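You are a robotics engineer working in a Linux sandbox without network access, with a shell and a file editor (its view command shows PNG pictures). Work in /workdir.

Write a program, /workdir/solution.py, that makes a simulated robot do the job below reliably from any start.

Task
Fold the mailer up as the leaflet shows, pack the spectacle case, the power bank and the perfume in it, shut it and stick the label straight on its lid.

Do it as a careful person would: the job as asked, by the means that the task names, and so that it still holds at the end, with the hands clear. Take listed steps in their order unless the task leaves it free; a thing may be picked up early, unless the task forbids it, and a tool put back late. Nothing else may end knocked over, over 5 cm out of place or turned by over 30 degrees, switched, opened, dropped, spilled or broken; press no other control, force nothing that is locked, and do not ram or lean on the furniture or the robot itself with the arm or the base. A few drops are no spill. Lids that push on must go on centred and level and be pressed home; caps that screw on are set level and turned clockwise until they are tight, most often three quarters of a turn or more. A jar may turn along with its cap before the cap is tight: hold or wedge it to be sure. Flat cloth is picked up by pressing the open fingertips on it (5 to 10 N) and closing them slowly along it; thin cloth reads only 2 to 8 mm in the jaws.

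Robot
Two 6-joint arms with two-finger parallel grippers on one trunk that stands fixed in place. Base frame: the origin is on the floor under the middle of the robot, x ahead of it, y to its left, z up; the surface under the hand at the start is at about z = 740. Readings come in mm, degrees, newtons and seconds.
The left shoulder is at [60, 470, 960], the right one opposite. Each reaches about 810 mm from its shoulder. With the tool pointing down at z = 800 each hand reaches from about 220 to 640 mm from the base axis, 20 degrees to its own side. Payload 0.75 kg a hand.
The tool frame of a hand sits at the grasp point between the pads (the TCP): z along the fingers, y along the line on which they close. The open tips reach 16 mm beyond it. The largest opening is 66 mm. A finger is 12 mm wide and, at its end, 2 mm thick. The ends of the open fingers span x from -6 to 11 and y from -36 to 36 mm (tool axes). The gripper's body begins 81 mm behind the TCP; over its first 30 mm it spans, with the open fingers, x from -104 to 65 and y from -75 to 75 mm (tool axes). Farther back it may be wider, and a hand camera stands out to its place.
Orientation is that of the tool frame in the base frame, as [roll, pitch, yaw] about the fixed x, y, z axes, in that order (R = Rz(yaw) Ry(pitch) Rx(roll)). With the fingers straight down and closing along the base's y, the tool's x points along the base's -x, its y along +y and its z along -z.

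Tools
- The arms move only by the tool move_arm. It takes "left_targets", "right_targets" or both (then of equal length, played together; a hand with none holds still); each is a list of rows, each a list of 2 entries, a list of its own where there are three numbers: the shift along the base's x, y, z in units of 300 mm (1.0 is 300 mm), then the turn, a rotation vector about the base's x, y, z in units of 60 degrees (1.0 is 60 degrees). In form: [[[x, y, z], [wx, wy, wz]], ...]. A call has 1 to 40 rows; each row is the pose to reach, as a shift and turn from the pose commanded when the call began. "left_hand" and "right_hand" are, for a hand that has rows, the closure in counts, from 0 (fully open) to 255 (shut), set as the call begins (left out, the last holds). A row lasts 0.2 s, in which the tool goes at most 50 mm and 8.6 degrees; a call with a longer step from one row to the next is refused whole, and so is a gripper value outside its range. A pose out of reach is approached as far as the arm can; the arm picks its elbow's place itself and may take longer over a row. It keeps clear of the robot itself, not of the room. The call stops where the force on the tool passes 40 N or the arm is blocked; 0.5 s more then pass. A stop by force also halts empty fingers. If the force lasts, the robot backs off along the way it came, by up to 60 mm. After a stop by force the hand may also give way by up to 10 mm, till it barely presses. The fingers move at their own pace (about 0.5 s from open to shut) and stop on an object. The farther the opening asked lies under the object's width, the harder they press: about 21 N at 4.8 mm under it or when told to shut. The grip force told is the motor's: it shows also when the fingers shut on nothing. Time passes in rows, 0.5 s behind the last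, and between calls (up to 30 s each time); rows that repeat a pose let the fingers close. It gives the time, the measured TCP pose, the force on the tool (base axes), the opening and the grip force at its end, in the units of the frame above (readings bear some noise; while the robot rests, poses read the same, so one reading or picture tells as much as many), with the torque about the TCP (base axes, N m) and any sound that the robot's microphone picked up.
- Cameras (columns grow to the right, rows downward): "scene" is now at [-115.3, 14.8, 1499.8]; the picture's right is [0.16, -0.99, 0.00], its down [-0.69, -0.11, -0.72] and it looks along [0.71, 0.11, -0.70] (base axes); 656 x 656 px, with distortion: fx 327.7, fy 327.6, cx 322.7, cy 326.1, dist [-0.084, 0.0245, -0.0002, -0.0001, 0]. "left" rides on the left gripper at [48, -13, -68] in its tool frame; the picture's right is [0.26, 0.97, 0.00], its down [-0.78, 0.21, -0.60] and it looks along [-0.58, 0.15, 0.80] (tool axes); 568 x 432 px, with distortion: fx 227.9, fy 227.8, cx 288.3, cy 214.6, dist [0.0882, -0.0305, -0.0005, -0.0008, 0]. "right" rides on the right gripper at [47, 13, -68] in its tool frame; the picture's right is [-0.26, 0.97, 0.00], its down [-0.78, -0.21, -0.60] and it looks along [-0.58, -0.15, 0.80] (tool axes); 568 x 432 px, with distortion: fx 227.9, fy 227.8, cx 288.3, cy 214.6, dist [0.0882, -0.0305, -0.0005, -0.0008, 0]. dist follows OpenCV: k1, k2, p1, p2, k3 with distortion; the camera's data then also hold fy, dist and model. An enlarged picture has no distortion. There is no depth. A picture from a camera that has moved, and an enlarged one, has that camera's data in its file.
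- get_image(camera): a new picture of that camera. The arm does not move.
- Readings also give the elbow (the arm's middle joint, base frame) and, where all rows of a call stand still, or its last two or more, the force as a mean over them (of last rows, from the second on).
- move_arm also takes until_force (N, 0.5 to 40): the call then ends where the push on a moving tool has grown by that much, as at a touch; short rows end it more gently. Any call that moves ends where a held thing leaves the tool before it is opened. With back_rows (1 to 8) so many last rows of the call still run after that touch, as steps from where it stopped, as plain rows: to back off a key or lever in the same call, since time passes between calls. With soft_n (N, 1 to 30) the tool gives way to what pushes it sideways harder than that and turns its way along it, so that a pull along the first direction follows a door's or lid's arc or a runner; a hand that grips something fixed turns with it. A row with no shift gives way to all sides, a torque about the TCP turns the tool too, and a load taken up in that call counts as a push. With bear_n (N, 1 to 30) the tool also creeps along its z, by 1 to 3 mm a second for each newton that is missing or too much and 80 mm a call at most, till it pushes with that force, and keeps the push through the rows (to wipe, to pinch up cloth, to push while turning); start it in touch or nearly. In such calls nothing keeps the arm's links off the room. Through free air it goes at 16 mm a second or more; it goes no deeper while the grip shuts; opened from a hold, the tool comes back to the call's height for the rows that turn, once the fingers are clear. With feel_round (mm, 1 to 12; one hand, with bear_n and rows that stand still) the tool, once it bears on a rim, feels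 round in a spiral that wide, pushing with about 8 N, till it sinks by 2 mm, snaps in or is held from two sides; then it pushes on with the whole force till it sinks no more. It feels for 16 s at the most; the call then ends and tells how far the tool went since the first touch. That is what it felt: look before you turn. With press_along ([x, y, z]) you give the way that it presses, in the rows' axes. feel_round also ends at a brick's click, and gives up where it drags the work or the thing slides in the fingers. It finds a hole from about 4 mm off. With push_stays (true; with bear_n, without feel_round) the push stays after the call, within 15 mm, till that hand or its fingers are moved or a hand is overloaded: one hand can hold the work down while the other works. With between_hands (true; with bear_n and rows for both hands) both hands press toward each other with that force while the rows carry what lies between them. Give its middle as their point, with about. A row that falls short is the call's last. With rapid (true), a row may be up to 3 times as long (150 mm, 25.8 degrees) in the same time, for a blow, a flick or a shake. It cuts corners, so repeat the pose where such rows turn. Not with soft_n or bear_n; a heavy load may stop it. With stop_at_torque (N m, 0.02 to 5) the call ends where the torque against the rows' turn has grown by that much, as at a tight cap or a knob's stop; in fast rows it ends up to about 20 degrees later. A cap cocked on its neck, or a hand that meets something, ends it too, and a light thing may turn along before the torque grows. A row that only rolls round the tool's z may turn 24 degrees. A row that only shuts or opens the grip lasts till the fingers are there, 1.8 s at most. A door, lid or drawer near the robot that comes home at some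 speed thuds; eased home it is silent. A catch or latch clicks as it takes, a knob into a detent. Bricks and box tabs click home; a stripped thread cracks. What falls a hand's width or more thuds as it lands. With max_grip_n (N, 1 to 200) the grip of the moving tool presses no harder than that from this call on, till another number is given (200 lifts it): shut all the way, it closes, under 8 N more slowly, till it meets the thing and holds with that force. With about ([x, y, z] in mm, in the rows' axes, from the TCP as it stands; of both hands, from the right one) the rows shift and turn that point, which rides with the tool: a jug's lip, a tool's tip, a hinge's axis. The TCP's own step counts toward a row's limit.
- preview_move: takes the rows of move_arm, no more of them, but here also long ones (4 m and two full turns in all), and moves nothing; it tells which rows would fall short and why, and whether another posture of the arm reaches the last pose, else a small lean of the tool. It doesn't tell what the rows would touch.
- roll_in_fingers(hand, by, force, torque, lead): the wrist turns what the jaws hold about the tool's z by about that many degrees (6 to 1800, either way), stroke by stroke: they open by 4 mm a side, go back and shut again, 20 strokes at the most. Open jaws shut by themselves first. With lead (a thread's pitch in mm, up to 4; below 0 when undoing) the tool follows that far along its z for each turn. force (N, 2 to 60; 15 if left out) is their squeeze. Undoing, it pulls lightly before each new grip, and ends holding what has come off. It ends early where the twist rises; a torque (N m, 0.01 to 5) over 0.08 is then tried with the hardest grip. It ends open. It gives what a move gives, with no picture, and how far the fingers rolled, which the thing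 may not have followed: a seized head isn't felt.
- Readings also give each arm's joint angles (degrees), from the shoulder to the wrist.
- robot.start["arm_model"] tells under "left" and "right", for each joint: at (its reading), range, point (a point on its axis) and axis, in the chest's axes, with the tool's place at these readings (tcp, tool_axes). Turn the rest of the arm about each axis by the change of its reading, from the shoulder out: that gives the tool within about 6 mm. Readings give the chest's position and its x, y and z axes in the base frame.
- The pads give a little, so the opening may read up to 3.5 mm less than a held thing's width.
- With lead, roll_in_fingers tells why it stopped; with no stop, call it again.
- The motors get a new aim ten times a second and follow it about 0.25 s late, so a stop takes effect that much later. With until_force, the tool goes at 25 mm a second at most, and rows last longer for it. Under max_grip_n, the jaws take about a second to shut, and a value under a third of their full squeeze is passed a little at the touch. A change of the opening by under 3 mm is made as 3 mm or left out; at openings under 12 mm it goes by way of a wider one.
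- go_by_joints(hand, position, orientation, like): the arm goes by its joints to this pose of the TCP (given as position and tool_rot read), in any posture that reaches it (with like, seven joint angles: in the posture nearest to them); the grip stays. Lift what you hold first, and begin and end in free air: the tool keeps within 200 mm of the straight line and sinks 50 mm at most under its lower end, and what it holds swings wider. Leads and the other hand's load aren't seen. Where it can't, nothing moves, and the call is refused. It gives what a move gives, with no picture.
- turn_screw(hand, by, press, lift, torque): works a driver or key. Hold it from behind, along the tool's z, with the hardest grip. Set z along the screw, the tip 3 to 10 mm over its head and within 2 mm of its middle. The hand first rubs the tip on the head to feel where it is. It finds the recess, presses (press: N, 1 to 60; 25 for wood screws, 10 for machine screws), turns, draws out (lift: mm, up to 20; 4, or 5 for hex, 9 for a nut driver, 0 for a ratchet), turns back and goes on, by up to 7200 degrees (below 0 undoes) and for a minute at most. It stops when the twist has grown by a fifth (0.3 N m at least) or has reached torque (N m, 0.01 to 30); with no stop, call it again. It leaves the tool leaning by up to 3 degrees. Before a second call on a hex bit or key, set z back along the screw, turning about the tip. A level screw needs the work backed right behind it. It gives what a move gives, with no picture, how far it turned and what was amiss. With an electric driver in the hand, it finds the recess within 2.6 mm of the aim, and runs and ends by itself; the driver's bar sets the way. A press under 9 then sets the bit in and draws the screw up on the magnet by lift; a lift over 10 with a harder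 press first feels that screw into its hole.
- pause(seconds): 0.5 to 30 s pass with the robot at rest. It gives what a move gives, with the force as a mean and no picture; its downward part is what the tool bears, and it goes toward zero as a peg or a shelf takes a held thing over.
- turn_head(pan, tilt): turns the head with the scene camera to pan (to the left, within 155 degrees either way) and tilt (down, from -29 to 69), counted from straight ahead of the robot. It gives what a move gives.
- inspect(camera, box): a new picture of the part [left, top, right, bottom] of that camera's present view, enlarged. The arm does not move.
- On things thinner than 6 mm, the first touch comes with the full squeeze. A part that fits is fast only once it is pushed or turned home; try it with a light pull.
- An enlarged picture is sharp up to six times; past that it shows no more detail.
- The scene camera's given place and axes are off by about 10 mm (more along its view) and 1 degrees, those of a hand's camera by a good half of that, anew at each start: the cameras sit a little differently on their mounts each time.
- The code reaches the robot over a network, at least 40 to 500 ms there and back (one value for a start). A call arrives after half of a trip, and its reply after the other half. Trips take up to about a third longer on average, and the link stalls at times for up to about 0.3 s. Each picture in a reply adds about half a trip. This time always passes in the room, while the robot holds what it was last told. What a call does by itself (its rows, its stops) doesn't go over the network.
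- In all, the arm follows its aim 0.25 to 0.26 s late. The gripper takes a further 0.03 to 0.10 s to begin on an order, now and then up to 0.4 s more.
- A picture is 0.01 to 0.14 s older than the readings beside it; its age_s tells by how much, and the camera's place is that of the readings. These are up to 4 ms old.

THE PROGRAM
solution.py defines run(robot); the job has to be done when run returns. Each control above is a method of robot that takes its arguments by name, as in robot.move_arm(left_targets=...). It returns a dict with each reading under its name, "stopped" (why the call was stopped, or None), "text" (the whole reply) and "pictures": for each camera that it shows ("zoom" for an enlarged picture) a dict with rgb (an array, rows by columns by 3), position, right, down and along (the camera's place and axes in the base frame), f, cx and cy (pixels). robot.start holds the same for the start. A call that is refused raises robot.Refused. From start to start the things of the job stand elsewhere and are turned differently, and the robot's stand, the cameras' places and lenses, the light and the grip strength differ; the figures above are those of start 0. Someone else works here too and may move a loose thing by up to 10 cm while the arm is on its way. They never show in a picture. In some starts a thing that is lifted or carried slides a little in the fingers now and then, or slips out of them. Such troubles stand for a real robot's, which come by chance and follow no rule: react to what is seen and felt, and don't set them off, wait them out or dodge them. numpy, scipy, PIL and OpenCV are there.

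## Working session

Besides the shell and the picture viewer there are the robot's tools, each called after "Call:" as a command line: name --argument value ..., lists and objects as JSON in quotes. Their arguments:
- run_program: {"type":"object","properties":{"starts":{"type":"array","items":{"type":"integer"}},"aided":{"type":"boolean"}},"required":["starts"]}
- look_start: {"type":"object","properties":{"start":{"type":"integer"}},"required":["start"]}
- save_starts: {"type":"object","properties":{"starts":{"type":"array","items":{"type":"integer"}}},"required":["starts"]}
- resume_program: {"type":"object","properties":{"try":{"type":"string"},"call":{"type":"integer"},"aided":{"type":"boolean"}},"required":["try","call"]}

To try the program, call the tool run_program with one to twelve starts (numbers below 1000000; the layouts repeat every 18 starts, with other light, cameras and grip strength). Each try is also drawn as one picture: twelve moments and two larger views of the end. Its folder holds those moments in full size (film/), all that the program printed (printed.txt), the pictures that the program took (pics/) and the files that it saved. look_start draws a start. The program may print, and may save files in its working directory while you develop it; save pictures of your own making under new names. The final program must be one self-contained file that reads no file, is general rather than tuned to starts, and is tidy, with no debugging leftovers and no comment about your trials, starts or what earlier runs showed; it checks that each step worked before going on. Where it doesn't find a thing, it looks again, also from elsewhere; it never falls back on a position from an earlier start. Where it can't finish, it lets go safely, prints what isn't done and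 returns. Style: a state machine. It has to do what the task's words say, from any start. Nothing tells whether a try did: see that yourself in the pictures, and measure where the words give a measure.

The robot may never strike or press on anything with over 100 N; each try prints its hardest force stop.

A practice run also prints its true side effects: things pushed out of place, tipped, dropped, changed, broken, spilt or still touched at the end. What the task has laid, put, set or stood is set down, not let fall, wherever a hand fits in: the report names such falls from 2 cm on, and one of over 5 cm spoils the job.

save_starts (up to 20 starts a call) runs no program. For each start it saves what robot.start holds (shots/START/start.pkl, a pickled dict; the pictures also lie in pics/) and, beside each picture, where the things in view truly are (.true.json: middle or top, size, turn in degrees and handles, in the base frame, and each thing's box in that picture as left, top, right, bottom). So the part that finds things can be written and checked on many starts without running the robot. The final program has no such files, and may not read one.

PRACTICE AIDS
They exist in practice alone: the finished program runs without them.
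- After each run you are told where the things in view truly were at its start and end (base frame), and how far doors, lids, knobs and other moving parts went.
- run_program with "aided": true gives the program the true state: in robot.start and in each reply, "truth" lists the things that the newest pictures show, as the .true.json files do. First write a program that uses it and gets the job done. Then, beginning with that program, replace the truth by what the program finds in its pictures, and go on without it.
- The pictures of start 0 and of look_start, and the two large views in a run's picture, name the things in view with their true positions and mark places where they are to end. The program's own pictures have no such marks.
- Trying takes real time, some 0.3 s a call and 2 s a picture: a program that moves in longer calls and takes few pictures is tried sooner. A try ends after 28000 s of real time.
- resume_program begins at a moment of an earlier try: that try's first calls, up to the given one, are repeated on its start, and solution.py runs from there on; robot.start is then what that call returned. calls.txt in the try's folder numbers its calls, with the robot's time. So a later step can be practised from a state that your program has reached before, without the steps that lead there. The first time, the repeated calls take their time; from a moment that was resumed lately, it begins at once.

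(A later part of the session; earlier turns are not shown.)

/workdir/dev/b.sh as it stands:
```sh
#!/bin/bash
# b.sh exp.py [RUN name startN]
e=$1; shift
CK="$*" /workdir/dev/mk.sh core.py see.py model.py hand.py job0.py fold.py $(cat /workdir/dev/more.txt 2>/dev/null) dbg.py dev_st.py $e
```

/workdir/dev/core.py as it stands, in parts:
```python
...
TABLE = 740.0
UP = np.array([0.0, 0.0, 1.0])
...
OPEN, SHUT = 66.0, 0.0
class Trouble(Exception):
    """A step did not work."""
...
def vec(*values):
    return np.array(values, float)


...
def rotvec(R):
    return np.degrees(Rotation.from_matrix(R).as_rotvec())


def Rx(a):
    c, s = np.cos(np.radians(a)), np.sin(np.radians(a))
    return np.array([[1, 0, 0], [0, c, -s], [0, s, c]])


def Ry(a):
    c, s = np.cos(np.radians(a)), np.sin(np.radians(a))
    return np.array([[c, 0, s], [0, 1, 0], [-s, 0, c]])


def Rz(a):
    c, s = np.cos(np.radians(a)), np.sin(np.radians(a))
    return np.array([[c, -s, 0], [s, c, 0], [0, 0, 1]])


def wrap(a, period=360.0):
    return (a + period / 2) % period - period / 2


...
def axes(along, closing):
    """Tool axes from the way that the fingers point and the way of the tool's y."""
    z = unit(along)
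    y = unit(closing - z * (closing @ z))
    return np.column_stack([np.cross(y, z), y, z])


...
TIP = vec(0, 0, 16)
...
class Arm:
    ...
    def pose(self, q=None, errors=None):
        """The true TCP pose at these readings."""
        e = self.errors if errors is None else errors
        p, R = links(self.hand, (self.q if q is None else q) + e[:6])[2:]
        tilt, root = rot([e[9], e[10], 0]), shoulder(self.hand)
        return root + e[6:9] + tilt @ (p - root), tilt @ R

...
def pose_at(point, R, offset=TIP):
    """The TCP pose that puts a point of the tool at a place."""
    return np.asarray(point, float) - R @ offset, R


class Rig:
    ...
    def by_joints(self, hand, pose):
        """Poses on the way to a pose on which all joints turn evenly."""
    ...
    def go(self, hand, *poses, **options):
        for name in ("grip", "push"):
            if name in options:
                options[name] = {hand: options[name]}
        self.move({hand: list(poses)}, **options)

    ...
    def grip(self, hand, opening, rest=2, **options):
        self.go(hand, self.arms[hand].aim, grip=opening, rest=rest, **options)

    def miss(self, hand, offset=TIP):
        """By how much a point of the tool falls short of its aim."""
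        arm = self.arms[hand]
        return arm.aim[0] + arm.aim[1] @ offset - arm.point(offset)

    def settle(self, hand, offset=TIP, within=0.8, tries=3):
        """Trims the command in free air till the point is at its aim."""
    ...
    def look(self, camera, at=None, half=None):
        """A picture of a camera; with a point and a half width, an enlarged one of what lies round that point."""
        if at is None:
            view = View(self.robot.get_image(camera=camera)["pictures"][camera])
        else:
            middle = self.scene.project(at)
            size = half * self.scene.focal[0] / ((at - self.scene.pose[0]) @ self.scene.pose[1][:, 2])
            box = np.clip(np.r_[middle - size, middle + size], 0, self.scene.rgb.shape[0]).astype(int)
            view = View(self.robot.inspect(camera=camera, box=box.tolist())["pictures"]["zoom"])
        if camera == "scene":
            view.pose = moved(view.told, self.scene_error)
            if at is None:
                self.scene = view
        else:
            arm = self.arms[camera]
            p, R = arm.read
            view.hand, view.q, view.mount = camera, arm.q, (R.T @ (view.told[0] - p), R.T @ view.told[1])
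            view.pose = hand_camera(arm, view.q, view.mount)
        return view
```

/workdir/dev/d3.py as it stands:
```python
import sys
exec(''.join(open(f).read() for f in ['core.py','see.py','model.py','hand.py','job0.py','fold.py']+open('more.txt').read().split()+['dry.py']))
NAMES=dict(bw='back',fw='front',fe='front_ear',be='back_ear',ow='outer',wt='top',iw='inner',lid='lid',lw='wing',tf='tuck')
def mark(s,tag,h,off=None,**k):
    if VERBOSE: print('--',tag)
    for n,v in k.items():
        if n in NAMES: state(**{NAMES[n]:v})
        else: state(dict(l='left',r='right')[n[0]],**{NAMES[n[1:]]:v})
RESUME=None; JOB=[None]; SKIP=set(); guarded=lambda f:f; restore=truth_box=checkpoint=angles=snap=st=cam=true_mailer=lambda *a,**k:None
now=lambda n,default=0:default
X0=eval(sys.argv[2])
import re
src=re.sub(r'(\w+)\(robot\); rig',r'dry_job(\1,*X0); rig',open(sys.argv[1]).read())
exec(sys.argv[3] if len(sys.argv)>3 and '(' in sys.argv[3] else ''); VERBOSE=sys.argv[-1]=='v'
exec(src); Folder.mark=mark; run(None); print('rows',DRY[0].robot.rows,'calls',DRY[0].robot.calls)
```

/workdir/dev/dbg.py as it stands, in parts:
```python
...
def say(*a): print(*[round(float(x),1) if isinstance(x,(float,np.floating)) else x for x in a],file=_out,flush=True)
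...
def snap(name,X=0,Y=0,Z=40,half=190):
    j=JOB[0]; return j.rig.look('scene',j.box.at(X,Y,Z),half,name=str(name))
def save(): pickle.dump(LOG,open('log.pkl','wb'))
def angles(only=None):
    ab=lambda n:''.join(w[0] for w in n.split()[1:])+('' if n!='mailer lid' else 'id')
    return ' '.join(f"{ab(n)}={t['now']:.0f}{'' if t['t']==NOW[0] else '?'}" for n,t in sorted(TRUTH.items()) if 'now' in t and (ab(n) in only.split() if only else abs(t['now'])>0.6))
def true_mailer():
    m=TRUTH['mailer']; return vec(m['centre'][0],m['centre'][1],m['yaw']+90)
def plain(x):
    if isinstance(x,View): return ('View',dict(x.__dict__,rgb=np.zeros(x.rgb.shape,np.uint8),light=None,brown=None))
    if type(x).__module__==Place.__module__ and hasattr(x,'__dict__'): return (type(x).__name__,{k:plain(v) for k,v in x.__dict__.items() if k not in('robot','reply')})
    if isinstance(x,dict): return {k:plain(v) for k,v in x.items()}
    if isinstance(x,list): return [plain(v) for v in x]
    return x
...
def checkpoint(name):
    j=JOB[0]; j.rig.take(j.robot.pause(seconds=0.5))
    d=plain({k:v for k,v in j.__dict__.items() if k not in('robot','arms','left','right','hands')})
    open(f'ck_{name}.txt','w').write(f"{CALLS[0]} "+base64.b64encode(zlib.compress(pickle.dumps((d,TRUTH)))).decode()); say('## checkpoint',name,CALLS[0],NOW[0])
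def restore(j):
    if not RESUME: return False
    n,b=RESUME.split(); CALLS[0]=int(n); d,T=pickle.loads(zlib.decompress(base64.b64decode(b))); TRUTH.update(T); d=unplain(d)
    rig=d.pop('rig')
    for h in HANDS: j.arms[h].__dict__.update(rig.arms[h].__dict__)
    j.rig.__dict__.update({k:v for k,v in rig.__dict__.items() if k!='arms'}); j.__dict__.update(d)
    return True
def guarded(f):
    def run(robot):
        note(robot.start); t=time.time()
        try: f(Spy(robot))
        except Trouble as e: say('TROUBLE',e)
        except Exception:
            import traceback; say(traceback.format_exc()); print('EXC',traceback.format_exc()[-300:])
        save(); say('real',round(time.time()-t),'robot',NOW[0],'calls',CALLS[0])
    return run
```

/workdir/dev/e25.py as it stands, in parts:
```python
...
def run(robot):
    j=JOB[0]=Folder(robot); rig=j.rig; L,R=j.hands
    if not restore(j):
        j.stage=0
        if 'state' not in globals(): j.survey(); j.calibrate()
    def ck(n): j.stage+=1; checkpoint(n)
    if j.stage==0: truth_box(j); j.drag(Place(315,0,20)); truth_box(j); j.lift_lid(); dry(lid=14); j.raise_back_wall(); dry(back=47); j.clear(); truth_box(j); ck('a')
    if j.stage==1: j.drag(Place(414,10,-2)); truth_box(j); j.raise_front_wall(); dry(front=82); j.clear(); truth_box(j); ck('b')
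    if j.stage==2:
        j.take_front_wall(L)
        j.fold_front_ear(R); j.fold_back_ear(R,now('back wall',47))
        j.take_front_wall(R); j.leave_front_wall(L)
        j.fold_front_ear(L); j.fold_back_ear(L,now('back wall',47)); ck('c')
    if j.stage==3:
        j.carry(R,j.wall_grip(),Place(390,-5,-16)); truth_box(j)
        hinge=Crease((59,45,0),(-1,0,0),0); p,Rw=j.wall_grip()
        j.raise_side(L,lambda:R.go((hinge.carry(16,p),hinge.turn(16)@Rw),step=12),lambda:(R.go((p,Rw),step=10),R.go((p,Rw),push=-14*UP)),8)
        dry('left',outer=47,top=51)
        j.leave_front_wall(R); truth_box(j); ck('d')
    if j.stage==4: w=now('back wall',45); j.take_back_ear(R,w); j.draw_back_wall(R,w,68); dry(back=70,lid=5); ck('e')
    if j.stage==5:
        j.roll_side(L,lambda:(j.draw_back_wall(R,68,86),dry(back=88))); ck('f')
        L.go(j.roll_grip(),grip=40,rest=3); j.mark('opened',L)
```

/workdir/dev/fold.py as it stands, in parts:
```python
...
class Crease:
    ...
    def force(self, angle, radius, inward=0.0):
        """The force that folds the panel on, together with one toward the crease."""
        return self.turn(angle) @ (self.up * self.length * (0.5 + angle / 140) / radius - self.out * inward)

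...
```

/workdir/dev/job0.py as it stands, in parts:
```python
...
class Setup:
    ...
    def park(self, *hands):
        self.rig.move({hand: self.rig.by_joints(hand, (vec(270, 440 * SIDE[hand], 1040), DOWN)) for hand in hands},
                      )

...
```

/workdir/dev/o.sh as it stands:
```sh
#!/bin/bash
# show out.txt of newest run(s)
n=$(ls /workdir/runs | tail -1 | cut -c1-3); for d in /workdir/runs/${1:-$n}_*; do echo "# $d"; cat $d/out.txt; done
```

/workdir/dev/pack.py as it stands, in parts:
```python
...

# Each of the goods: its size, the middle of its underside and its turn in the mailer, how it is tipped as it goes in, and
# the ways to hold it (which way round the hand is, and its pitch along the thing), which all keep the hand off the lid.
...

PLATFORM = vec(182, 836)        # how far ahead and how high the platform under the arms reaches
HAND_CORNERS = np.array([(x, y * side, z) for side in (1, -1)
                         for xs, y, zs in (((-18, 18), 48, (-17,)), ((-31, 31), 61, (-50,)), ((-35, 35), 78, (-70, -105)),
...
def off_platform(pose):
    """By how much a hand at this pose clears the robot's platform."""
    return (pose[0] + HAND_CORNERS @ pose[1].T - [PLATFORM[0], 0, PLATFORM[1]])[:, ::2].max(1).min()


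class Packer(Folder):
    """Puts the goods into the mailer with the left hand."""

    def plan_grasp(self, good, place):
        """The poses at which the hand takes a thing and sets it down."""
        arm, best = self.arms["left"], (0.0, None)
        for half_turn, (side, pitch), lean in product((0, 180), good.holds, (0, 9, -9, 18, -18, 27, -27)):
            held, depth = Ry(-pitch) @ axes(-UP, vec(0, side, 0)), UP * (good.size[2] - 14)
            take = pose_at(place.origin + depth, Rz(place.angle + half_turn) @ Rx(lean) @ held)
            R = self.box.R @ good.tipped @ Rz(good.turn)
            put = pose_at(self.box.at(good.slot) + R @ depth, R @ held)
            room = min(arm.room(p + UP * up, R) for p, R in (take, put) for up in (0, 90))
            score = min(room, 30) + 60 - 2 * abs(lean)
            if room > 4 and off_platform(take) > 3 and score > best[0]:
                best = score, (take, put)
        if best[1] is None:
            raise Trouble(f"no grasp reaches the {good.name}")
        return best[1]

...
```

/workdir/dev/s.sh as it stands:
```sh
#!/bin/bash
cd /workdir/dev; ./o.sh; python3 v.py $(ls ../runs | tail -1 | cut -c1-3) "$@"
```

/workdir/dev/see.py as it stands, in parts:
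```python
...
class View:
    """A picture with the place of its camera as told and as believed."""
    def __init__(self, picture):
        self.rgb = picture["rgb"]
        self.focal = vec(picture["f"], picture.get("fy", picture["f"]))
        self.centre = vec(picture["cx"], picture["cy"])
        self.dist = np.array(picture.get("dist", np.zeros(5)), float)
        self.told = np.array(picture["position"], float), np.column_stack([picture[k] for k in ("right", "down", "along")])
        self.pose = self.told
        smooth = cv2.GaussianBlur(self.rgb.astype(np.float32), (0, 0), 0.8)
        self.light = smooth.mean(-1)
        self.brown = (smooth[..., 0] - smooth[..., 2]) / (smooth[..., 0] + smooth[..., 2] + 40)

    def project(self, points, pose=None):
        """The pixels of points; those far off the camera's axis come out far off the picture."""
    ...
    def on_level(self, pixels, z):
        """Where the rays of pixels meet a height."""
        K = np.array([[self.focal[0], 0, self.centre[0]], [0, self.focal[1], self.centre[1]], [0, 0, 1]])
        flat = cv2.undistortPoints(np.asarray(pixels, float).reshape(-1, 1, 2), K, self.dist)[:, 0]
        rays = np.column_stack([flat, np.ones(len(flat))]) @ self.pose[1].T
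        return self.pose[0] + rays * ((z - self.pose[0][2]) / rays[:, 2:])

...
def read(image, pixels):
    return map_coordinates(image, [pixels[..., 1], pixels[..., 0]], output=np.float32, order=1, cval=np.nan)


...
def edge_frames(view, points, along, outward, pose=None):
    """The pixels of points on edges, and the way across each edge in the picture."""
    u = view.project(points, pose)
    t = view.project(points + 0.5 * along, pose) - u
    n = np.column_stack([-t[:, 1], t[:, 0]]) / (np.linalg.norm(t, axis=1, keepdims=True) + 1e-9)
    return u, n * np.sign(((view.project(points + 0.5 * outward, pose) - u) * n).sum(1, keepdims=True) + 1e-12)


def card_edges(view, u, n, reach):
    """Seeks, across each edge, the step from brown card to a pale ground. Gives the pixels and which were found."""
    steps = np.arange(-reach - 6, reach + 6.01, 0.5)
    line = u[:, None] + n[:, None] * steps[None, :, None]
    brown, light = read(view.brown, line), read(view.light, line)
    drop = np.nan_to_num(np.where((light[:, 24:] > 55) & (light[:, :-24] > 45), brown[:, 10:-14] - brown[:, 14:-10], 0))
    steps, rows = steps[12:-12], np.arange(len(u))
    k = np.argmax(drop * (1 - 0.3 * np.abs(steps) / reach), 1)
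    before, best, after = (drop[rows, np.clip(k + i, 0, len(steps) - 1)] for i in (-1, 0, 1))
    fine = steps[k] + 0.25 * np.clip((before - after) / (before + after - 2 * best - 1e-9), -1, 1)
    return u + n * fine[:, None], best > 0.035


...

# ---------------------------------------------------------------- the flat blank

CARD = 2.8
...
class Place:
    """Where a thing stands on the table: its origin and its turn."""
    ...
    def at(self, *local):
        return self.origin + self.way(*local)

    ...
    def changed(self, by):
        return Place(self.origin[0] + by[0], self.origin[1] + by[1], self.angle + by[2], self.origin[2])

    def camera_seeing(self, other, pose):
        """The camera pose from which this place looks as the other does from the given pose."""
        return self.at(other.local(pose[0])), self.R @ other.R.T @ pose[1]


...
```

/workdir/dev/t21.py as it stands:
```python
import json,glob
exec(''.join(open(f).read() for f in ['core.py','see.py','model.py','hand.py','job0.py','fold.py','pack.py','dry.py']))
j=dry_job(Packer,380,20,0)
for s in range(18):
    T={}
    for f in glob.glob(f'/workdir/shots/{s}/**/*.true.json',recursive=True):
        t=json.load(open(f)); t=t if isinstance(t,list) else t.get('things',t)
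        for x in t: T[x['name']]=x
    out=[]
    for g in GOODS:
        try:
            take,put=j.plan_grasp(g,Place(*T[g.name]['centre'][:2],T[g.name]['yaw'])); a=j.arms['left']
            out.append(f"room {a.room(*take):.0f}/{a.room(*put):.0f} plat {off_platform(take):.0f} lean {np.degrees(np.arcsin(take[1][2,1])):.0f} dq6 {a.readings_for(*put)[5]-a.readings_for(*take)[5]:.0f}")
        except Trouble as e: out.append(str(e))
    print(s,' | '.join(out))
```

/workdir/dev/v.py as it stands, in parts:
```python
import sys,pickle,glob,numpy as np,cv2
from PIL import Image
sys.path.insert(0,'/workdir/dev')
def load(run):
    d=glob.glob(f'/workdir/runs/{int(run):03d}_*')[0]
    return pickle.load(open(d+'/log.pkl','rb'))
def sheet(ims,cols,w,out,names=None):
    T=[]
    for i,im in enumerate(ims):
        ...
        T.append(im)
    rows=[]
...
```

```bash
cd /workdir/dev; ./s.sh 3 440 "[i for i,l in enumerate(L) if l['name'] in ('set','put')]" | sed 's/[a-z]*=-\?[0-9]*?\? //g' | cut -c1-200
```

```text
# /workdir/runs/053_start5
box [379.2  14.   -0.6] rwt=80
## checkpoint j 332 477.5
gripped l [ 50.2 326.4   8.8] F [-8.3  1.6 25.6] g 63.1 [376.   8.  -2.] t 0
over l [ 2.3 27.4 90.8] F [ 0.3 -0.9 -3.5] g 0.0 [376.   8.  -2.] t 1
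set l [ 1.9 29.3  6.2] F [-2.7  2.9  3.9] g 0.0 [382.   9.  -3.] t 0
power bank [ 51.5 328.6  10. ] 103.0 0 [381.  21.  -3.]
gripped l [-106.6  325.2   10.9] F [-0.9  0.2  2. ] g 33.7 [381.  21.  -3.] t 0
over l [  0.5 -36.2  97. ] F [-2.4  5.3  0. ] g 33.7 [381.  21.  -3.] t 0
set l [  2.2 -38.3  24.8] F [-5.1  7.3 20.5] g 33.7 [396.  18.  -2.] t 0
perfume [  8.4 -35.9  16. ] 177.0 0 [401.  21.  -2.]
   STOP 385 stopped in row 3 (left hand): the force on the tool passed its limit at 54 N (the readings are from after the stop); the commanded pose is now the measured one
TROUBLE stopped in row 3 (left hand): the force on the tool passed its limit at 54 N (the readings are from after the stop); the commanded pose is now the measured one
real 158 robot 561.5 calls 385
12
```

View /workdir/pics/v.png

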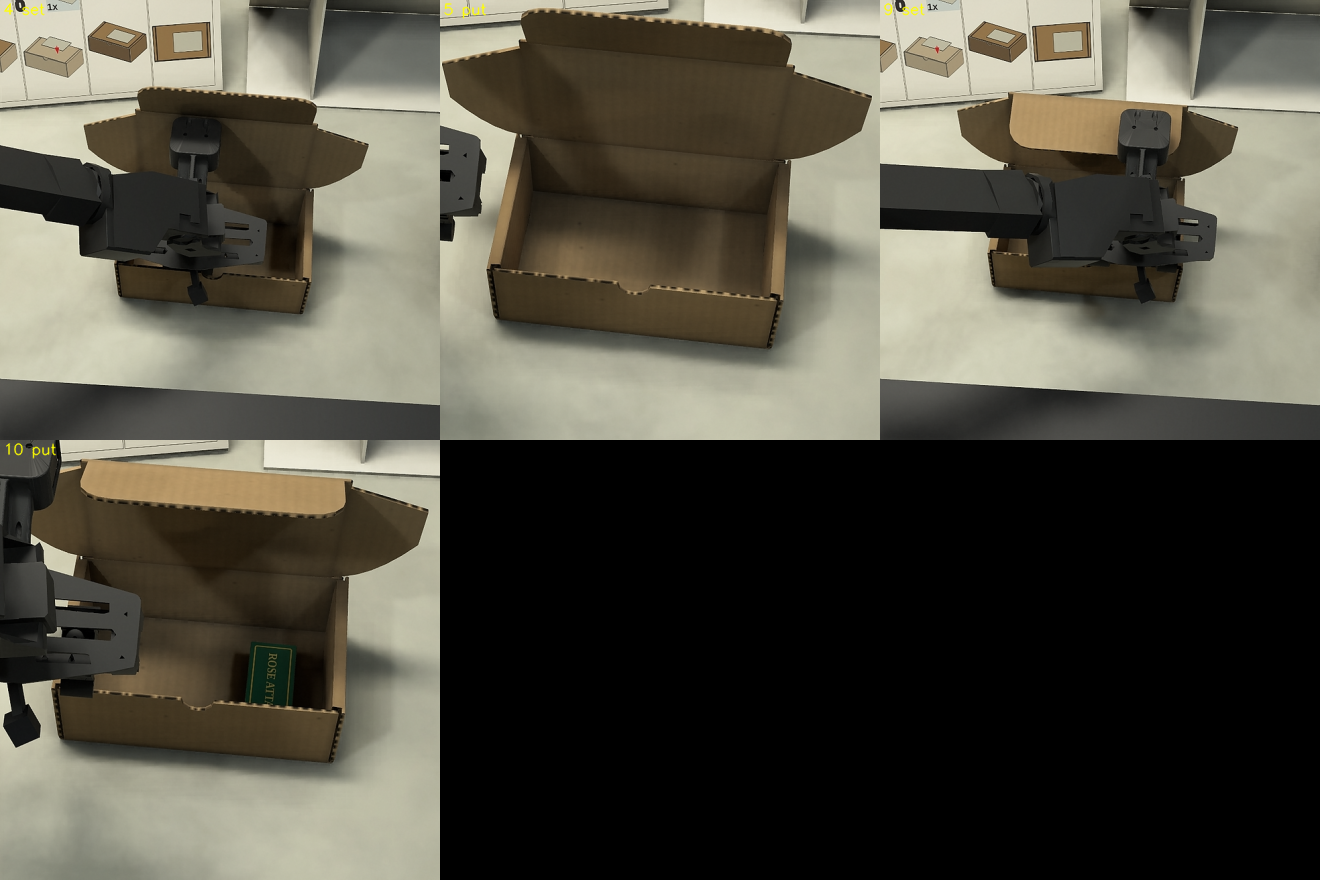

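```bash
cd /workdir/dev
python3 - <<'E'
s=open('see.py').read()
s=s.replace('''        self.light = smooth.mean(-1)
''','''        self.smooth, self.light = smooth, smooth.mean(-1)
''')
s=s.replace('''        self.pose = self.told
''','''        self.pose, self.hand = self.told, None
''')
old=s[s.index("def card_edges"):s.index("# ---------------------------------------------------------------- the flat blank")]
new='''def steps_across(image, u, n, reach, usable=None):
    """Seeks, across each edge, the steepest drop of an image. Gives its pixels and its height."""
    steps = np.arange(-reach - 6, reach + 6.01, 0.5)
    line = u[:, None] + n[:, None] * steps[None, :, None]
    values = read(image, line)
    drop = np.nan_to_num(values[:, 10:-14] - values[:, 14:-10])
    if usable is not None:
        usable = read(usable.astype(np.float32), line) > 0.5
        drop *= usable[:, 24:] & usable[:, :-24]
    steps, rows = steps[12:-12], np.arange(len(u))
    k = np.argmax(drop * (1 - 0.3 * np.abs(steps) / reach), 1)
    before, best, after = (drop[rows, np.clip(k + i, 0, len(steps) - 1)] for i in (-1, 0, 1))
    fine = steps[k] + 0.25 * np.clip((before - after) / (before + after - 2 * best - 1e-9), -1, 1)
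    return u + n * fine[:, None], best


def card_steps(view, u, n, reach):
    """Seeks the steps from brown card to a pale ground. Gives their pixels and which were found."""
    found, height = steps_across(view.brown, u, n, reach, view.light > 48)
    return found, height > 0.035


def fit_outline(view, edges, camera_for, spread, reaches, seek=card_steps):
    """Finds the values at which edges lie on those of a picture; camera_for turns values into a camera pose.

    Gives the values, their information matrix and the number of edge points that agree."""
    points = edges[0]
    values = np.zeros(len(spread))
    for reach in reaches:
        u, n = edge_frames(view, *edges, camera_for(values))
        found, ok = seek(view, u, n, reach)

        def misses(v):
            return np.r_[((view.project(points[ok], camera_for(v)) - found[ok]) * n[ok]).sum(1), 0.5 * v / spread]

        fit = least_squares(misses, values, loss="soft_l1" if reach > 10 else "cauchy", f_scale=max(0.5, reach / 6),
                            max_nfev=12)
        values = fit.x
    information = fit.jac.T @ fit.jac / 0.25
    return values, information, int((np.abs(fit.fun[:-len(spread)]) < 0.4 * reaches[-1]).sum())


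def fit_place(view, place, edges, reaches, seek=card_steps, spread=vec(20, 20, 8)):
    """Shifts and turns a place till edges that go with it lie on those of a picture. Gives it and the share that agrees."""
    by, _, count = fit_outline(view, place.edges(edges), lambda v: place.camera_seeing(place.changed(v), view.pose),
                               spread, reaches, seek)
    return place.changed(by), count / max(1, len(edges[0]))


'''
s=s.replace(old,new)
open('see.py','w').write(s)
open('goods.py','w').write('''

# ---------------------------------------------------------------- finding the goods

PLATFORM = vec(182, 836)        # how far ahead and how high the platform under the arms reaches
CORNERS = np.array(list(product((-0.5, 0.5), (-0.5, 0.5), (0, 1))))


def filled(view, *outlines):
    """The mask of the pixels that convex bodies cover."""
    mask = np.zeros(view.light.shape, np.uint8)
    for points in outlines:
        cv2.fillConvexPoly(mask, cv2.convexHull(np.round(view.project(points)).astype(np.int32)), 1)
    return mask > 0


def open_view(view):
    """The mask of the pixels that neither the platform nor the camera's own fingers can hide."""
    rows, columns = np.indices(view.light.shape)[:, ::4, ::4]
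    pixels = np.stack([columns, rows], -1)
    rays = view.on_level(pixels, view.pose[0][2] - 1) - view.pose[0]
    free = view.pose[0][0] + rays[:, 0] * max(0.0, view.pose[0][2] - PLATFORM[1]) > PLATFORM[0] + 12
    if view.hand:
        local = rays @ view.pose[1] @ view.mount[1].T
        x, y = (view.mount[0] + local * ((TIP[2] - view.mount[0][2]) / np.maximum(local[:, 2:], 1e-3)))[:, :2].T
        free &= (x > 12) | (np.abs(y) < view.gap / 2 - 4)
    return cv2.resize(free.reshape(rows.shape).astype(np.uint8), view.light.shape[::-1], interpolation=cv2.INTER_NEAREST) > 0


def balanced(view):
    """The picture's colours as shares of the table's."""
    pale = view.smooth[::4, ::4].reshape(-1, 3)
    light = pale.min(1)
    low, high = np.percentile(light, (65, 90))
    return view.smooth / np.median(pale[(light >= low) & (light <= high)], 0)


def coloured(view, colour):
    """The mask of the pixels that are red, green or black."""
    r, g, b = np.moveaxis(balanced(view), -1, 0)
    tests = {"red": (r > 1.45 * g + 0.02) & (b > 0.72 * g), "green": (g > 1.35 * r + 0.02) & (g > 1.08 * b),
             "black": (np.maximum(r, g) < 0.42) & (r < 1.12 * b + 0.02) & (g < 1.3 * r + 0.02)}
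    mask = cv2.morphologyEx(tests[colour].astype(np.uint8), cv2.MORPH_OPEN, np.ones((2, 2), np.uint8))
    return cv2.morphologyEx(mask, cv2.MORPH_CLOSE, np.ones((7, 7), np.uint8)) > 0


def find_block(view, colour, sizes, likely):
    """The block of this colour and of one of these sizes that stands where likely holds: how well it agrees (up to 1),
    its rough place and its size."""
    free = open_view(view)
    count, blobs, stats, _ = cv2.connectedComponentsWithStats((coloured(view, colour) & free).astype(np.uint8))
    best = 0.0, None, None
    for index in sorted(range(1, count), key=lambda k: -stats[k, cv2.CC_STAT_AREA])[:8]:
        blob = np.zeros(blobs.shape, np.uint8)
        cv2.fillConvexPoly(blob, cv2.convexHull(cv2.findNonZero((blobs == index).astype(np.uint8))), 1)
        middle, blob = np.argwhere(blob).mean(0)[::-1], blob > 0
        for size in sizes:
            x, y, _ = view.on_level(middle, TABLE + size[2] / 2)[0]
            for angle in range(0, 180, 6) if likely(x, y) else ():
                place = Place(x, y, angle)
                shape = filled(view, place.at(CORNERS * size)) & free
                score = (shape & blob).sum() / (shape | blob).sum() * (1 if size is sizes[0] else 0.93)
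                if score > best[0]:
                    best = score, place, size
    return best


def block_edges(view, place, size, rounded=1.5):
    """The edges of a block that bound it in a picture."""
    eye, half = place.local(view.pose[0]) - UP * size[2] / 2, size / 2
    edges = []
    for along, (a, b) in product(range(3), product((-1, 1), repeat=2)):
        way, first, second = np.eye(3)[along], a * np.eye(3)[along - 1], b * np.eye(3)[along - 2]
        if (eye @ first > half @ np.abs(first)) != (eye @ second > half @ np.abs(second)):
            edges += [((first + second) * (half - rounded) + way * t + UP * half[2], way, first + second)
                      for t in np.arange(9 - half[along], half[along] - 8, 3)]
    return tuple(np.array(part) for part in zip(*edges))


def fit_block(view, place, size, reaches):
    """The exact place of a dark or strongly coloured block on the pale table, and the share of its outline that agrees."""
    depth, free = -np.sqrt(np.minimum(balanced(view).min(-1), 1.0)).astype(np.float32), open_view(view)

    def seek(_, u, n, reach):
        found, height = steps_across(depth, u, n, reach, free)
        return found, height > 0.05

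    edges = block_edges(view, place, size)
    seen = read(free.astype(np.float32), view.project(place.at(edges[0]))) > 0.5
    return fit_place(view, place, tuple(part[seen] for part in edges), reaches, seek) if seen.sum() > 10 else (place, 0.0)
''')
s=open('pack.py').read()
s=s.replace('PLATFORM = vec(182, 836)        # how far ahead and how high the platform under the arms reaches\n','')
open('pack.py','w').write(s)
s=open('core.py').read()
s=s.replace("view.hand, view.q, view.mount = camera, arm.q, (","view.hand, view.q, view.gap = camera, arm.q, arm.gap\n            view.mount = (").replace("view.mount = (R.T @ (view.told[0] - p), R.T @ view.told[1])","view.mount = R.T @ (view.told[0] - p), R.T @ view.told[1]")
open('core.py','w').write(s)
s=open('dbg.py').read()
s=s.replace("light=None,brown=None","light=None,brown=None,smooth=None")
open('dbg.py','w').write(s)
E
echo goods.py pack.py > more.txt
cat > t22.py <<'E'
import json,glob,pickle,time,sys
exec(''.join(open(f).read() for f in ['core.py','see.py','model.py','goods.py']))
np.set_printoptions(precision=1,suppress=True)
G={'power bank':('black',vec(85,50,20)),'perfume':('green',vec(75,34,26)),'spectacle case':('red',vec(135,48,26))}
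L=pickle.load(open('../runs/052_start5/log.pkl','rb'))
for i in (2,3,4,5,8,9,10):
    l=L[i]; v=View(l['pic'])
    if l['cam']!='scene': v.hand=l['cam']; v.mount=l['mount']; v.gap=l['gap'][v.hand]
    for n,(c,size) in G.items():
        t=time.time(); s,p,_=find_block(v,c,[size],lambda x,y:170<x<700 and 150<y<700)
        if s>0.4:
            q,share=fit_block(v,p,size,(8,5,3)); T=l['truth'][n]
            print(i,l['cam'],n,round(s,2),p.origin[:2]-T['centre'][:2],round(wrap(p.angle-T['yaw'],180)),'|',round(share,2),q.origin[:2]-T['centre'][:2],round(wrap(q.angle-T['yaw'],180),1),round(time.time()-t,2))
for s in range(18):
    T={}
    for f in glob.glob(f'/workdir/shots/{s}/**/*.true.json',recursive=True):
        t=json.load(open(f)); t=t if isinstance(t,list) else t.get('things',t)
        for x in t: T[x['name']]=x
    v=View(pickle.load(open(f'/workdir/shots/{s}/start.pkl','rb'))['pictures']['scene']); out=[]
    for n,(c,size) in G.items():
        sc,p,_=find_block(v,c,[size],lambda x,y:170<x<700 and 150<y<700)
        out.append(f"{sc:.2f} {p.origin[:2]-T[n]['centre'][:2]} {wrap(p.angle-T[n]['yaw'],180):.0f}" if p else '-')
    print(s,' | '.join(out))
E
python3 t22.py
```

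```text
2 scene spectacle case 0.68 [-6.6  4.7] -8 | 0.71 [-5.7  7. ] -1.3 0.07
3 scene power bank 0.45 [-111.4  165.1] -18 | 0.09 [-111.4  163.4] -10.4 0.1
3 scene spectacle case 0.79 [-5.6  5.7] -2 | 0.56 [-7.5  3.2] 0.8 0.08
4 scene power bank 0.95 [-5.   6.4] 0 | 0.79 [-2.3  7.8] 1.3 0.09
5 scene power bank 0.57 [-167.7   -5.8] 24 | 0.09 [-168.3   -5.9] 23.8 0.1
5 scene perfume 0.7 [1.1 6. ] -7 | 0.45 [-0.9  4.4] 0.8 0.14
8 left spectacle case 0.79 [-4.4  5. ] -2 | 0.69 [-2.6  5.1] 0.8 0.05
9 left power bank 0.72 [ 1.3 13. ] 0 | 0.61 [-2.7 10.1] 1.4 0.07
10 left power bank 0.88 [-2.6 22.2] -6 | 0.41 [-2.6 22.2] -6.0 0.08
0 0.10 [-19.9 -14.6] 37 | 0.51 [5.7 9.8] 1 | 0.66 [-0.8  6.1] 9
1 0.50 [39.3 19.2] 46 | - | 0.73 [24.3 21.6] -6
2 0.65 [-0.8 -7.3] 0 | 0.57 [ 4.6 -5.6] 26 | 0.80 [ 3.1 -2.4] 2
3 0.61 [-23.3 -16.7] 12 | - | -
4 0.57 [5.1 5.4] 29 | 0.63 [7.1 9.7] -12 | 0.68 [9.4 2.7] 16
5 0.18 [-0.2 14. ] -36 | 0.39 [12.1 10. ] -7 | 0.73 [14.9 26.8] 10
6 - | 0.53 [ -2.8 -10.4] 17 | 0.60 [ -6.  -15.4] -17
7 0.46 [-46.9  -4.8] 20 | 0.68 [-28.3  -4.5] -11 | 0.69 [-28.7  -4.8] 2
8 0.37 [-17.2   2. ] -2 | 0.61 [-0.9 12.4] 23 | 0.62 [-1.8  9.2] -8
9 0.47 [ 9.5 -3.4] -9 | 0.73 [22.9  9.9] -4 | 0.72 [21.5 10.3] 13
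10 0.63 [ 3.6 -8.3] -19 | 0.70 [ 2.6 -5.9] 20 | 0.70 [ 3.  -7.7] 15
11 - | 0.55 [  5.3 -12.7] 15 | 0.68 [  3.9 -11.7] -3
12 - | 0.65 [44.3 11.9] 11 | 0.72 [29.4  6.2] -7
13 - | 0.55 [13.7 -2.8] -6 | 0.60 [ 4.4 -6.8] 6
14 0.15 [-18.1 -28.4] 17 | 0.64 [  2.2 -17.7] -8 | 0.60 [ 18.5 -26.9] 16
15 0.45 [11.8 -3.3] -1 | 0.67 [20.3 12.2] -19 | 0.65 [12.8  9.2] -11
16 0.34 [-39.1 -30.7] -26 | 0.56 [-25.7 -16. ] 6 | 0.62 [-20.8 -17.3] -7
17 - | 0.02 [  7.3 -18.9] 63 | 0.48 [ -8.8 -12. ] 27
```

```bash
cd /workdir/dev; python3 - <<'E'
s=open('pack.py').read()
s=s[:s.index('# Each of the goods')]+'''# Each of the goods: its colour and size; the middle of its underside in the mailer and its axes there; and the ways to
# hold it (which way round the hand is, and its pitch along the thing), which all keep the hand off the lid.
Good = namedtuple("Good", "name colour size slot axes holds")
GOODS = (Good("power bank", "black", vec(85, 50, 20), vec(3, 28, CARD), np.eye(3), ((-1, 21), (-1, 15))),
         Good("perfume", "green", vec(75, 34, 26), vec(2, -36, CARD), np.eye(3), ((-1, 21), (-1, 15))),
         Good("spectacle case", "red", vec(135, 48, 26), vec(-8, 4, CARD + 26), Ry(-8) @ Rx(-3) @ Rz(-90), ((1, 8), (-1, 8))))

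'''+s[s.index('HAND_CORNERS = '):s.index('    def plan_grasp')]+'''    def seek_good(self, good):
        """The place of one of the goods on the table, and its size as it lies there."""
        length, width, height = good.size
        sizes = [good.size, vec(length, height, width)]
        view = self.rig.look("scene", vec(390, 410, TABLE), 300)
        score, place, size = find_block(view, good.colour, sizes, lambda x, y: 150 < x < 700 and 130 < y < 720)
        say('   seek', good.name, round(score, 2), place and place.origin, place and place.angle)
        if score < 0.5:
            raise Trouble(f"the {good.name} is not in sight")
        return fit_block(view, place, size, (8, 5, 3))[0], size

    def plan_grasp(self, good, place, size):
        """The poses at which the hand takes a thing and sets it down."""
        arm, best = self.arms["left"], (0.0, None)
        for half_turn, (side, pitch), lean in product((0, 180), good.holds, (0, 9, -9, 18, -18, 27, -27)):
            held, depth = Ry(-pitch) @ axes(-UP, vec(0, side, 0)), UP * (size[2] - 14)
            take = pose_at(place.origin + depth, Rz(place.angle + half_turn) @ Rx(lean) @ held)
            put = pose_at(self.box.at(good.slot + good.axes @ depth), self.box.R @ good.axes @ held)
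            room = min(arm.room(p + UP * up, R) for p, R in (take, put) for up in (0, 90))
            score = 100 + min(room, 20) + pitch - 2 * abs(lean) - np.linalg.norm(rotvec(take[1] @ arm.aim[1].T)) / 30
            if room > 4 and off_platform(take) > 3 and score > best[0]:
                best = score, (take, put)
        if best[1] is None:
            raise Trouble(f"no grasp reaches the {good.name}")
        return best[1]

    def take_good(self, good):
        """Closes in on a thing by the hand's camera and lifts it. Gives the pose at which to set it down."""
        rig, arm = self.rig, self.arms["left"]
        place, size = self.seek_good(good)
        for distance, reaches in ((130, (24, 14, 8, 4, 3)), (40, (16, 8, 5, 4))):
            p, R = self.plan_grasp(good, place, size)[0]
            rig.go("left", *rig.by_joints("left", (p + UP * distance, R)), grip=OPEN)
            before = place
            place, share = fit_block(rig.look("left"), place, size, reaches)
            say('   fit', distance, round(share, 2), place.origin - before.origin, place.angle - before.angle)
            if share < 0.4:
                raise Trouble(f"the {good.name} is not where it was")
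        (p, R), put = self.plan_grasp(good, place, size)
        rig.go("left", (p + UP * 24, R))
        rig.settle("left")
        for height in (10, 5, 0):
            rig.go("left", (p + UP * height, R), step=5)
            say('   down', rig.miss("left"), arm.force)
            if rig.miss("left")[2] < -2.5 and arm.force[2] > 12:
                raise Trouble(f"a finger came down on the {good.name}")
        rig.grip("left", SHUT, rest=6, max_grip_n=9)
        self.mark('gripped', self.left)
        rig.go("left", (p + UP * 90, R), step=15, carrying=True)
        if abs(arm.gap - size[1]) > 5:
            raise Trouble(f"the {good.name} is not in the hand")
        return put

    def put_good(self, good, put):
        rig, (p, R) = self.rig, put
        rim = p + UP * (70 - good.slot[2]) + self.box.way(-0.5 * good.slot[2], 0, 0)
        beside = rim + self.box.way(-45, 150, 18)
        way = [(vec(*q[:2], max(q[2], beside[2])), S) for q, S in rig.by_joints("left", (beside, R))]
        rig.go("left", *way, (rim + self.box.way(-20, 15, 15), R), (rim + UP * 6, R), step=25, carrying=True)
        rig.settle("left")
        self.mark('over', self.left)
        rig.go("left", (p + UP * 8, R), step=12, carrying=True)
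        rig.settle("left")
        rig.go("left", (p - UP * 2, R), step=4, push=-2 * UP)
        self.mark('set', self.left)
        rig.go("left", put, grip=self.arms["left"].gap + 9, rest=2, max_grip_n=200)
        rig.go("left", (rim, R), (rim + self.box.way(-25, 10, 20), R), (beside, R), step=25)
'''
open('pack.py','w').write(s)
s=open('dbg.py').read()
s=s.replace("        save(); say('real'","        if not globals().get('KEEP_VIEW'):\n            try: robot.turn_head(pan=150,tilt=-20)\n            except Exception: pass\n        save(); say('real'")
open('dbg.py','w').write(s)
E
cat > e29.py <<'E'
@guarded
def run(robot):
    j=JOB[0]=Packer(robot); rig=j.rig; L,R=j.hands
    if not restore(j):
        j.seek_good=lambda g:(Place(*ITEMS[g.name]),g.size); rig.look=lambda *a:None; globals()['fit_block']=lambda v,p,*a:(p,1); j.arms['left'].__class__.gap=property(lambda s:W[0],lambda s,v:None)
    W=[0]
    for g in GOODS:
        W[0]=g.size[1]; j.put_good(g,j.take_good(g)); j.park('left')
        if 'state' not in globals(): snap('put',0,0,60,150); t=TRUTH[g.name]; say(g.name,Place(*true_mailer()).local(vec(*t['centre'])),t['yaw'],t['tilt'],true_mailer(),angles('lid tf'))
    checkpoint('k')
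E
sed -i 's/^    W=\[0\]//; s/^    if not restore(j):/    W=[0]\n    if not restore(j):/' e29.py
python3 d3.py e29.py 380,20,0 "state(back=89,front=90,lid=5,front_ear=90,back_ear=90,outer=90,top=90,inner=90);state('left',wing=6);ITEMS={'spectacle case':(339,521,92),'power bank':(429,335,102),'perfume':(271,335,-89)}" | grep -v '^run\|^  ' | cut -c1-200; sed -i "s/j.plan_grasp(g,Place(\*T\[g.name\]\['centre'\]\[:2\],T\[g.name\]\['yaw'\]))/j.plan_grasp(g,Place(*T[g.name]['centre'][:2],T[g.name]['yaw']),g.size)/; s/'pack.py'/'goods.py','pack.py'/" t21.py; python3 t21.py | sed 's/room //g; s/lean 0 //g; s/lean -0 //g'; ./b.sh e29.py 053 j start5
```

```text
take_good:1268 l n=3 [ 49. 315.  16.] [ 29.  36.  98. -18.  61. -38.] items=-3
take_good:1268 l n=3 [-109.  315.   22.] [ 45.  19. 132. -20.  47. -28.] items=3
take_good:1268 l n=1 [-41. 501.  17.] [ -4.  15. 136. -16.  29. -78.] items=1
put_good:1287 l n=4 [-10.   5.  49.] [ 55.  39.  82.  -0.  45. 145.] l.lid/rail=-1 l.tuck/rail=1 r.lid/rail=-1 r.tuck/rail=1
put_good:1291 l n=1 [-10.   5.  41.] [ 55.  40.  82.  -0.  44. 145.] l.lid/rail=-1 r.lid/rail=-0
put_good:1292 l n=10 [-69. 155. 100.] [ 49.  10. 121.   2.  36. 137.] l.lid/rail=5
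rows 362 calls 45
0 15/26 plat 248 dq6 -262 | 29/17 plat 204 dq6 -125 | 37/30 plat 160 dq6 149
1 19/26 plat 265 dq6 -95 | 43/17 plat 122 dq6 -103 | 21/30 plat 41 dq6 80
2 26/26 plat 226 dq6 -204 | 33/17 plat 201 dq6 -103 | 23/30 plat 33 dq6 96
3 29/26 plat 222 dq6 -101 | 44/17 plat 100 dq6 -111 | 41/30 plat 6 lean 27 dq6 56
4 16/26 plat 271 dq6 -101 | 35/17 plat 180 dq6 -90 | 24/30 plat 8 dq6 160
5 33/26 plat 170 dq6 -65 | 37/17 plat 11 dq6 -78 | 20/30 plat 78 dq6 222
6 24/26 plat 262 dq6 22 | 33/17 plat 196 dq6 -121 | 32/30 plat 190 dq6 52
7 22/26 plat 211 dq6 31 | 22/17 plat 294 dq6 -168 | 22/30 plat 145 dq6 -93
8 28/26 plat 193 dq6 1 | 29/17 plat 190 dq6 -112 | 23/30 plat 104 dq6 65
9 21/26 plat 270 dq6 -148 | 40/17 plat 143 dq6 -150 | 22/30 plat 6 dq6 164
10 22/26 plat 277 dq6 -154 | 40/17 plat 126 dq6 -71 | 21/30 plat 6 dq6 177
11 33/26 plat 67 dq6 -68 | 19/17 plat 264 dq6 -83 | 28/30 plat 43 dq6 179
12 34/26 plat 122 dq6 -78 | 23/17 plat 256 dq6 -133 | 16/30 plat 6 dq6 79
13 19/26 plat 254 dq6 -113 | 30/17 plat 225 dq6 -143 | 33/30 plat 82 dq6 163
14 34/26 plat 136 dq6 -78 | 33/17 plat 213 dq6 -150 | 25/30 plat 14 dq6 138
15 23/26 plat 225 dq6 -62 | 18/17 plat 302 dq6 -80 | 24/30 plat 38 dq6 177
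16 43/26 plat 112 dq6 -101 | 33/17 plat 213 dq6 -128 | 24/30 plat 38 dq6 -160
17 28/26 plat 228 dq6 -157 | 35/17 plat 193 dq6 -89 | 20/30 plat 8 dq6 190
resume 053_start5 call 332
```

Call:
resume_program --try "053_start5" --call 332 --aided true

```text
start 5: the program ran to its end; ended at 613 s after 93 calls; force stops 0; side effects: none; picture: runs/054_start5/film.png
truly, at the start (base frame, mm): mailer middle [298.0, 5.0, 741.0], turned -68.0 degrees; spectacle case middle [339.0, 521.0, 753.0], turned 92.0 degrees; mailer inside top [302.0, 6.0, 743.0], turned -68.0 degrees; power bank middle [429.0, 335.0, 750.0], turned 102.0 degrees; perfume middle [271.0, 335.0, 753.0], turned -89.0 degrees; label middle [349.0, -355.0, 815.0], turned -51.0 degrees; mailer right outer wall middle [346.0, -116.0, 741.0], turned to -0.0 degrees (shut 90.0, open 0.0); mailer back wall middle [383.0, 38.0, 741.0], turned to -0.0 degrees (shut 90.0, open 0.0); mailer right back ear middle [426.0, -75.0, 741.0], turned to 0.0 degrees (shut 90.0, open 0.0); mailer right wall top middle [359.0, -148.0, 741.0], turned to 0.0 degrees (shut 90.0, open 0.0); mailer front wall middle [214.0, -28.0, 741.0], turned to 0.0 degrees (shut 90.0, open 0.0); mailer right front ear middle [260.0, -141.0, 741.0], turned to -0.0 degrees (shut 90.0, open 0.0); mailer right inner wall middle [372.0, -180.0, 741.0], turned to 0.0 degrees (shut 90.0, open 0.0); mailer right lid wing middle [506.0, -31.0, 741.0], turned to 0.0 degrees (shut 90.0, open 0.0); mailer lid middle [465.0, 71.0, 741.0], turned to -0.0 degrees (shut 90.0, open 0.0); mailer left back ear middle [336.0, 151.0, 741.0], turned to 0.0 degrees (shut 90.0, open 0.0)
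truly, at the end (base frame, mm): mailer middle [376.0, 8.0, 741.0], turned -92.0 degrees; spectacle case middle [367.0, 19.0, 779.0], turned 90.0 degrees; power bank middle [383.0, 33.0, 753.0], turned -5.0 degrees; perfume middle [375.0, -30.0, 756.0], turned 177.0 degrees; label middle [349.0, -355.0, 815.0], turned -51.0 degrees; label feeder middle [388.0, -324.0, 777.0], turned -51.0 degrees; mailer left lid wing middle [434.0, 117.0, 862.0], turned to 5.9 degrees (shut 90.0, open 0.0); mailer right lid wing middle [429.0, -104.0, 863.0], turned to 0.1 degrees (shut 90.0, open 0.0); mailer left wall top middle [380.0, 103.0, 805.0], turned to 81.6 degrees (shut 90.0, open 0.0); mailer left front ear middle [346.0, 105.0, 772.0], turned to 89.5 degrees (shut 90.0, open 0.0); mailer left outer wall middle [380.0, 107.0, 773.0], turned to 89.6 degrees (shut 90.0, open 0.0); mailer left inner wall middle [379.0, 100.0, 775.0], turned to 97.7 degrees (shut 90.0, open 0.0); mailer right wall top middle [373.0, -87.0, 805.0], turned to 80.3 degrees (shut 90.0, open 0.0); basket middle [505.0, 685.0, 756.0], turned -90.0 degrees
truly, parts that move: mailer right outer wall turns from 90 (shut) to 0 (open) degrees: -0 at the start, -0 to 89.7 on the way, 89.6 at the end; mailer back wall turns from 90 (shut) to 0 (open) degrees: -0 at the start, -0 to 89.1 on the way, 89.1 at the end; mailer right back ear turns from 90 (shut) to 0 (open) degrees: 0 at the start, 0 to 0 on the way, 0 at the end; mailer right wall top turns from 90 (shut) to 0 (open) degrees: 0 at the start, 0 to 80.3 on the way, 80.3 at the end; mailer front wall turns from 90 (shut) to 0 (open) degrees: 0 at the start, 0 to 89.2 on the way, 89 at the end; mailer right front ear turns from 90 (shut) to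 0 (open) degrees: -0 at the start, -0 to 89.5 on the way, 89.5 at the end; mailer right inner wall turns from 90 (shut) to 0 (open) degrees: 0 at the start, 0 to 100.2 on the way, 99 at the end; mailer right lid wing turns from 90 (shut) to 0 (open) degrees: 0 at the start, 0 to 0.1 on the way, 0.1 at the end
```

```bash
cd /workdir/dev; ./s.sh 4 400 "[i for i,l in enumerate(L) if l['name'] in ('put','')]" | sed 's/\( [a-z]*=-\?[0-9]*?\?\)\{3,\}//g' | cut -c1-200
```

```text
# /workdir/runs/054_start5
   seek power bank 0.9 [423.6 341.1 740. ] 102
   fit 130 0.5 [-3.4  1.4  0. ] 0.8
   fit 40 0.4 [1.7 0.6 0. ] 3.0
   down [-2.9  0.4 -2. ] [-2.4  1.3  1.4]
   down [-3.4  0.8 -1.8] [-1.3  1.2  2.1]
   down [-3.   0.6 -1.8] [-3.1  1.1  1. ]
gripped l [ 46.5 329.4   7.5] F [-0.7  0.9  3.7] g 50.3 [376.   8.  -2.] t 0
over l [ 2.6 26.7 83.1] F [-0.6  1.4 -1.9] g 50.3 [376.   8.  -2.] t 0
set l [ 3.4 27.   7.1] F [-0.3  0.3  0.6] g 50.3 [376.   8.  -2.] t 0
power bank [ 5.1 25.2 13. ] -5.0 0 [376.   8.  -2.] lid=4? tf=-0?
   seek perfume 0.6 [270.3 335.  740. ] 90
   fit 130 0.9 [2.6 7.3 0. ] 0.8
   fit 40 0.9 [ 0.7 -0.5  0. ] -0.3
   down [-1.  -0.6 -1.4] [0.5 0.1 2.1]
   down [-1.1 -0.8 -0.6] [-0.5 -0.5  1.2]
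   down [-0.8 -0.9 -1.1] [0.1 0.  2.3]
gripped l [-111.3  329.4   11.3] F [ 1.1 -1.   4.5] g 33.7 [376.   8.  -2.] t 0
over l [ -0.1 -35.9  85.9] F [ 0.9 -2.   0.3] g 33.7 [376.   8.  -2.] t 0
set l [  1.  -35.7  11.3] F [-2.4  5.3  0.8] g 33.7 [376.   8.  -2.] t 0
perfume [ -0.7 -38.   16. ] 178.0 0 [376.   8.  -2.] lid=4? tf=-0?
   seek spectacle case 0.7 [334.4 527.2 740. ] 84
   fit 130 0.6 [1.  0.7 0. ] 0.1
   fit 40 0.6 [ 1.8 -2.   0. ] -0.2
   down [-0.2 -0.4 -0.7] [0.5 0.3 1.9]
   down [-0.2 -0.9 -0.9] [1.1 0.6 2.1]
   down [-0.4 -1.  -0.2] [1.  0.7 1.7]
gripped l [-50.9 508.9  11.1] F [1.9 1.6 3.7] g 47.8 [376.   8.  -2.] t 0
over l [-25.    3.9  87.1] F [-1.9  3.6 -0.1] g 47.8 [376.   8.  -2.] t 0
set l [-9.9  4.3 37.6] F [-0.6 -0.8  0.4] g 47.8 [376.   8.  -2.] t 0
spectacle case [-9.4 10.7 39. ] 90.0 5 [376.   8.  -2.] lid=4? tf=-0?
## checkpoint k 424 610.6
real 151 robot 610.6 calls 424
21
```

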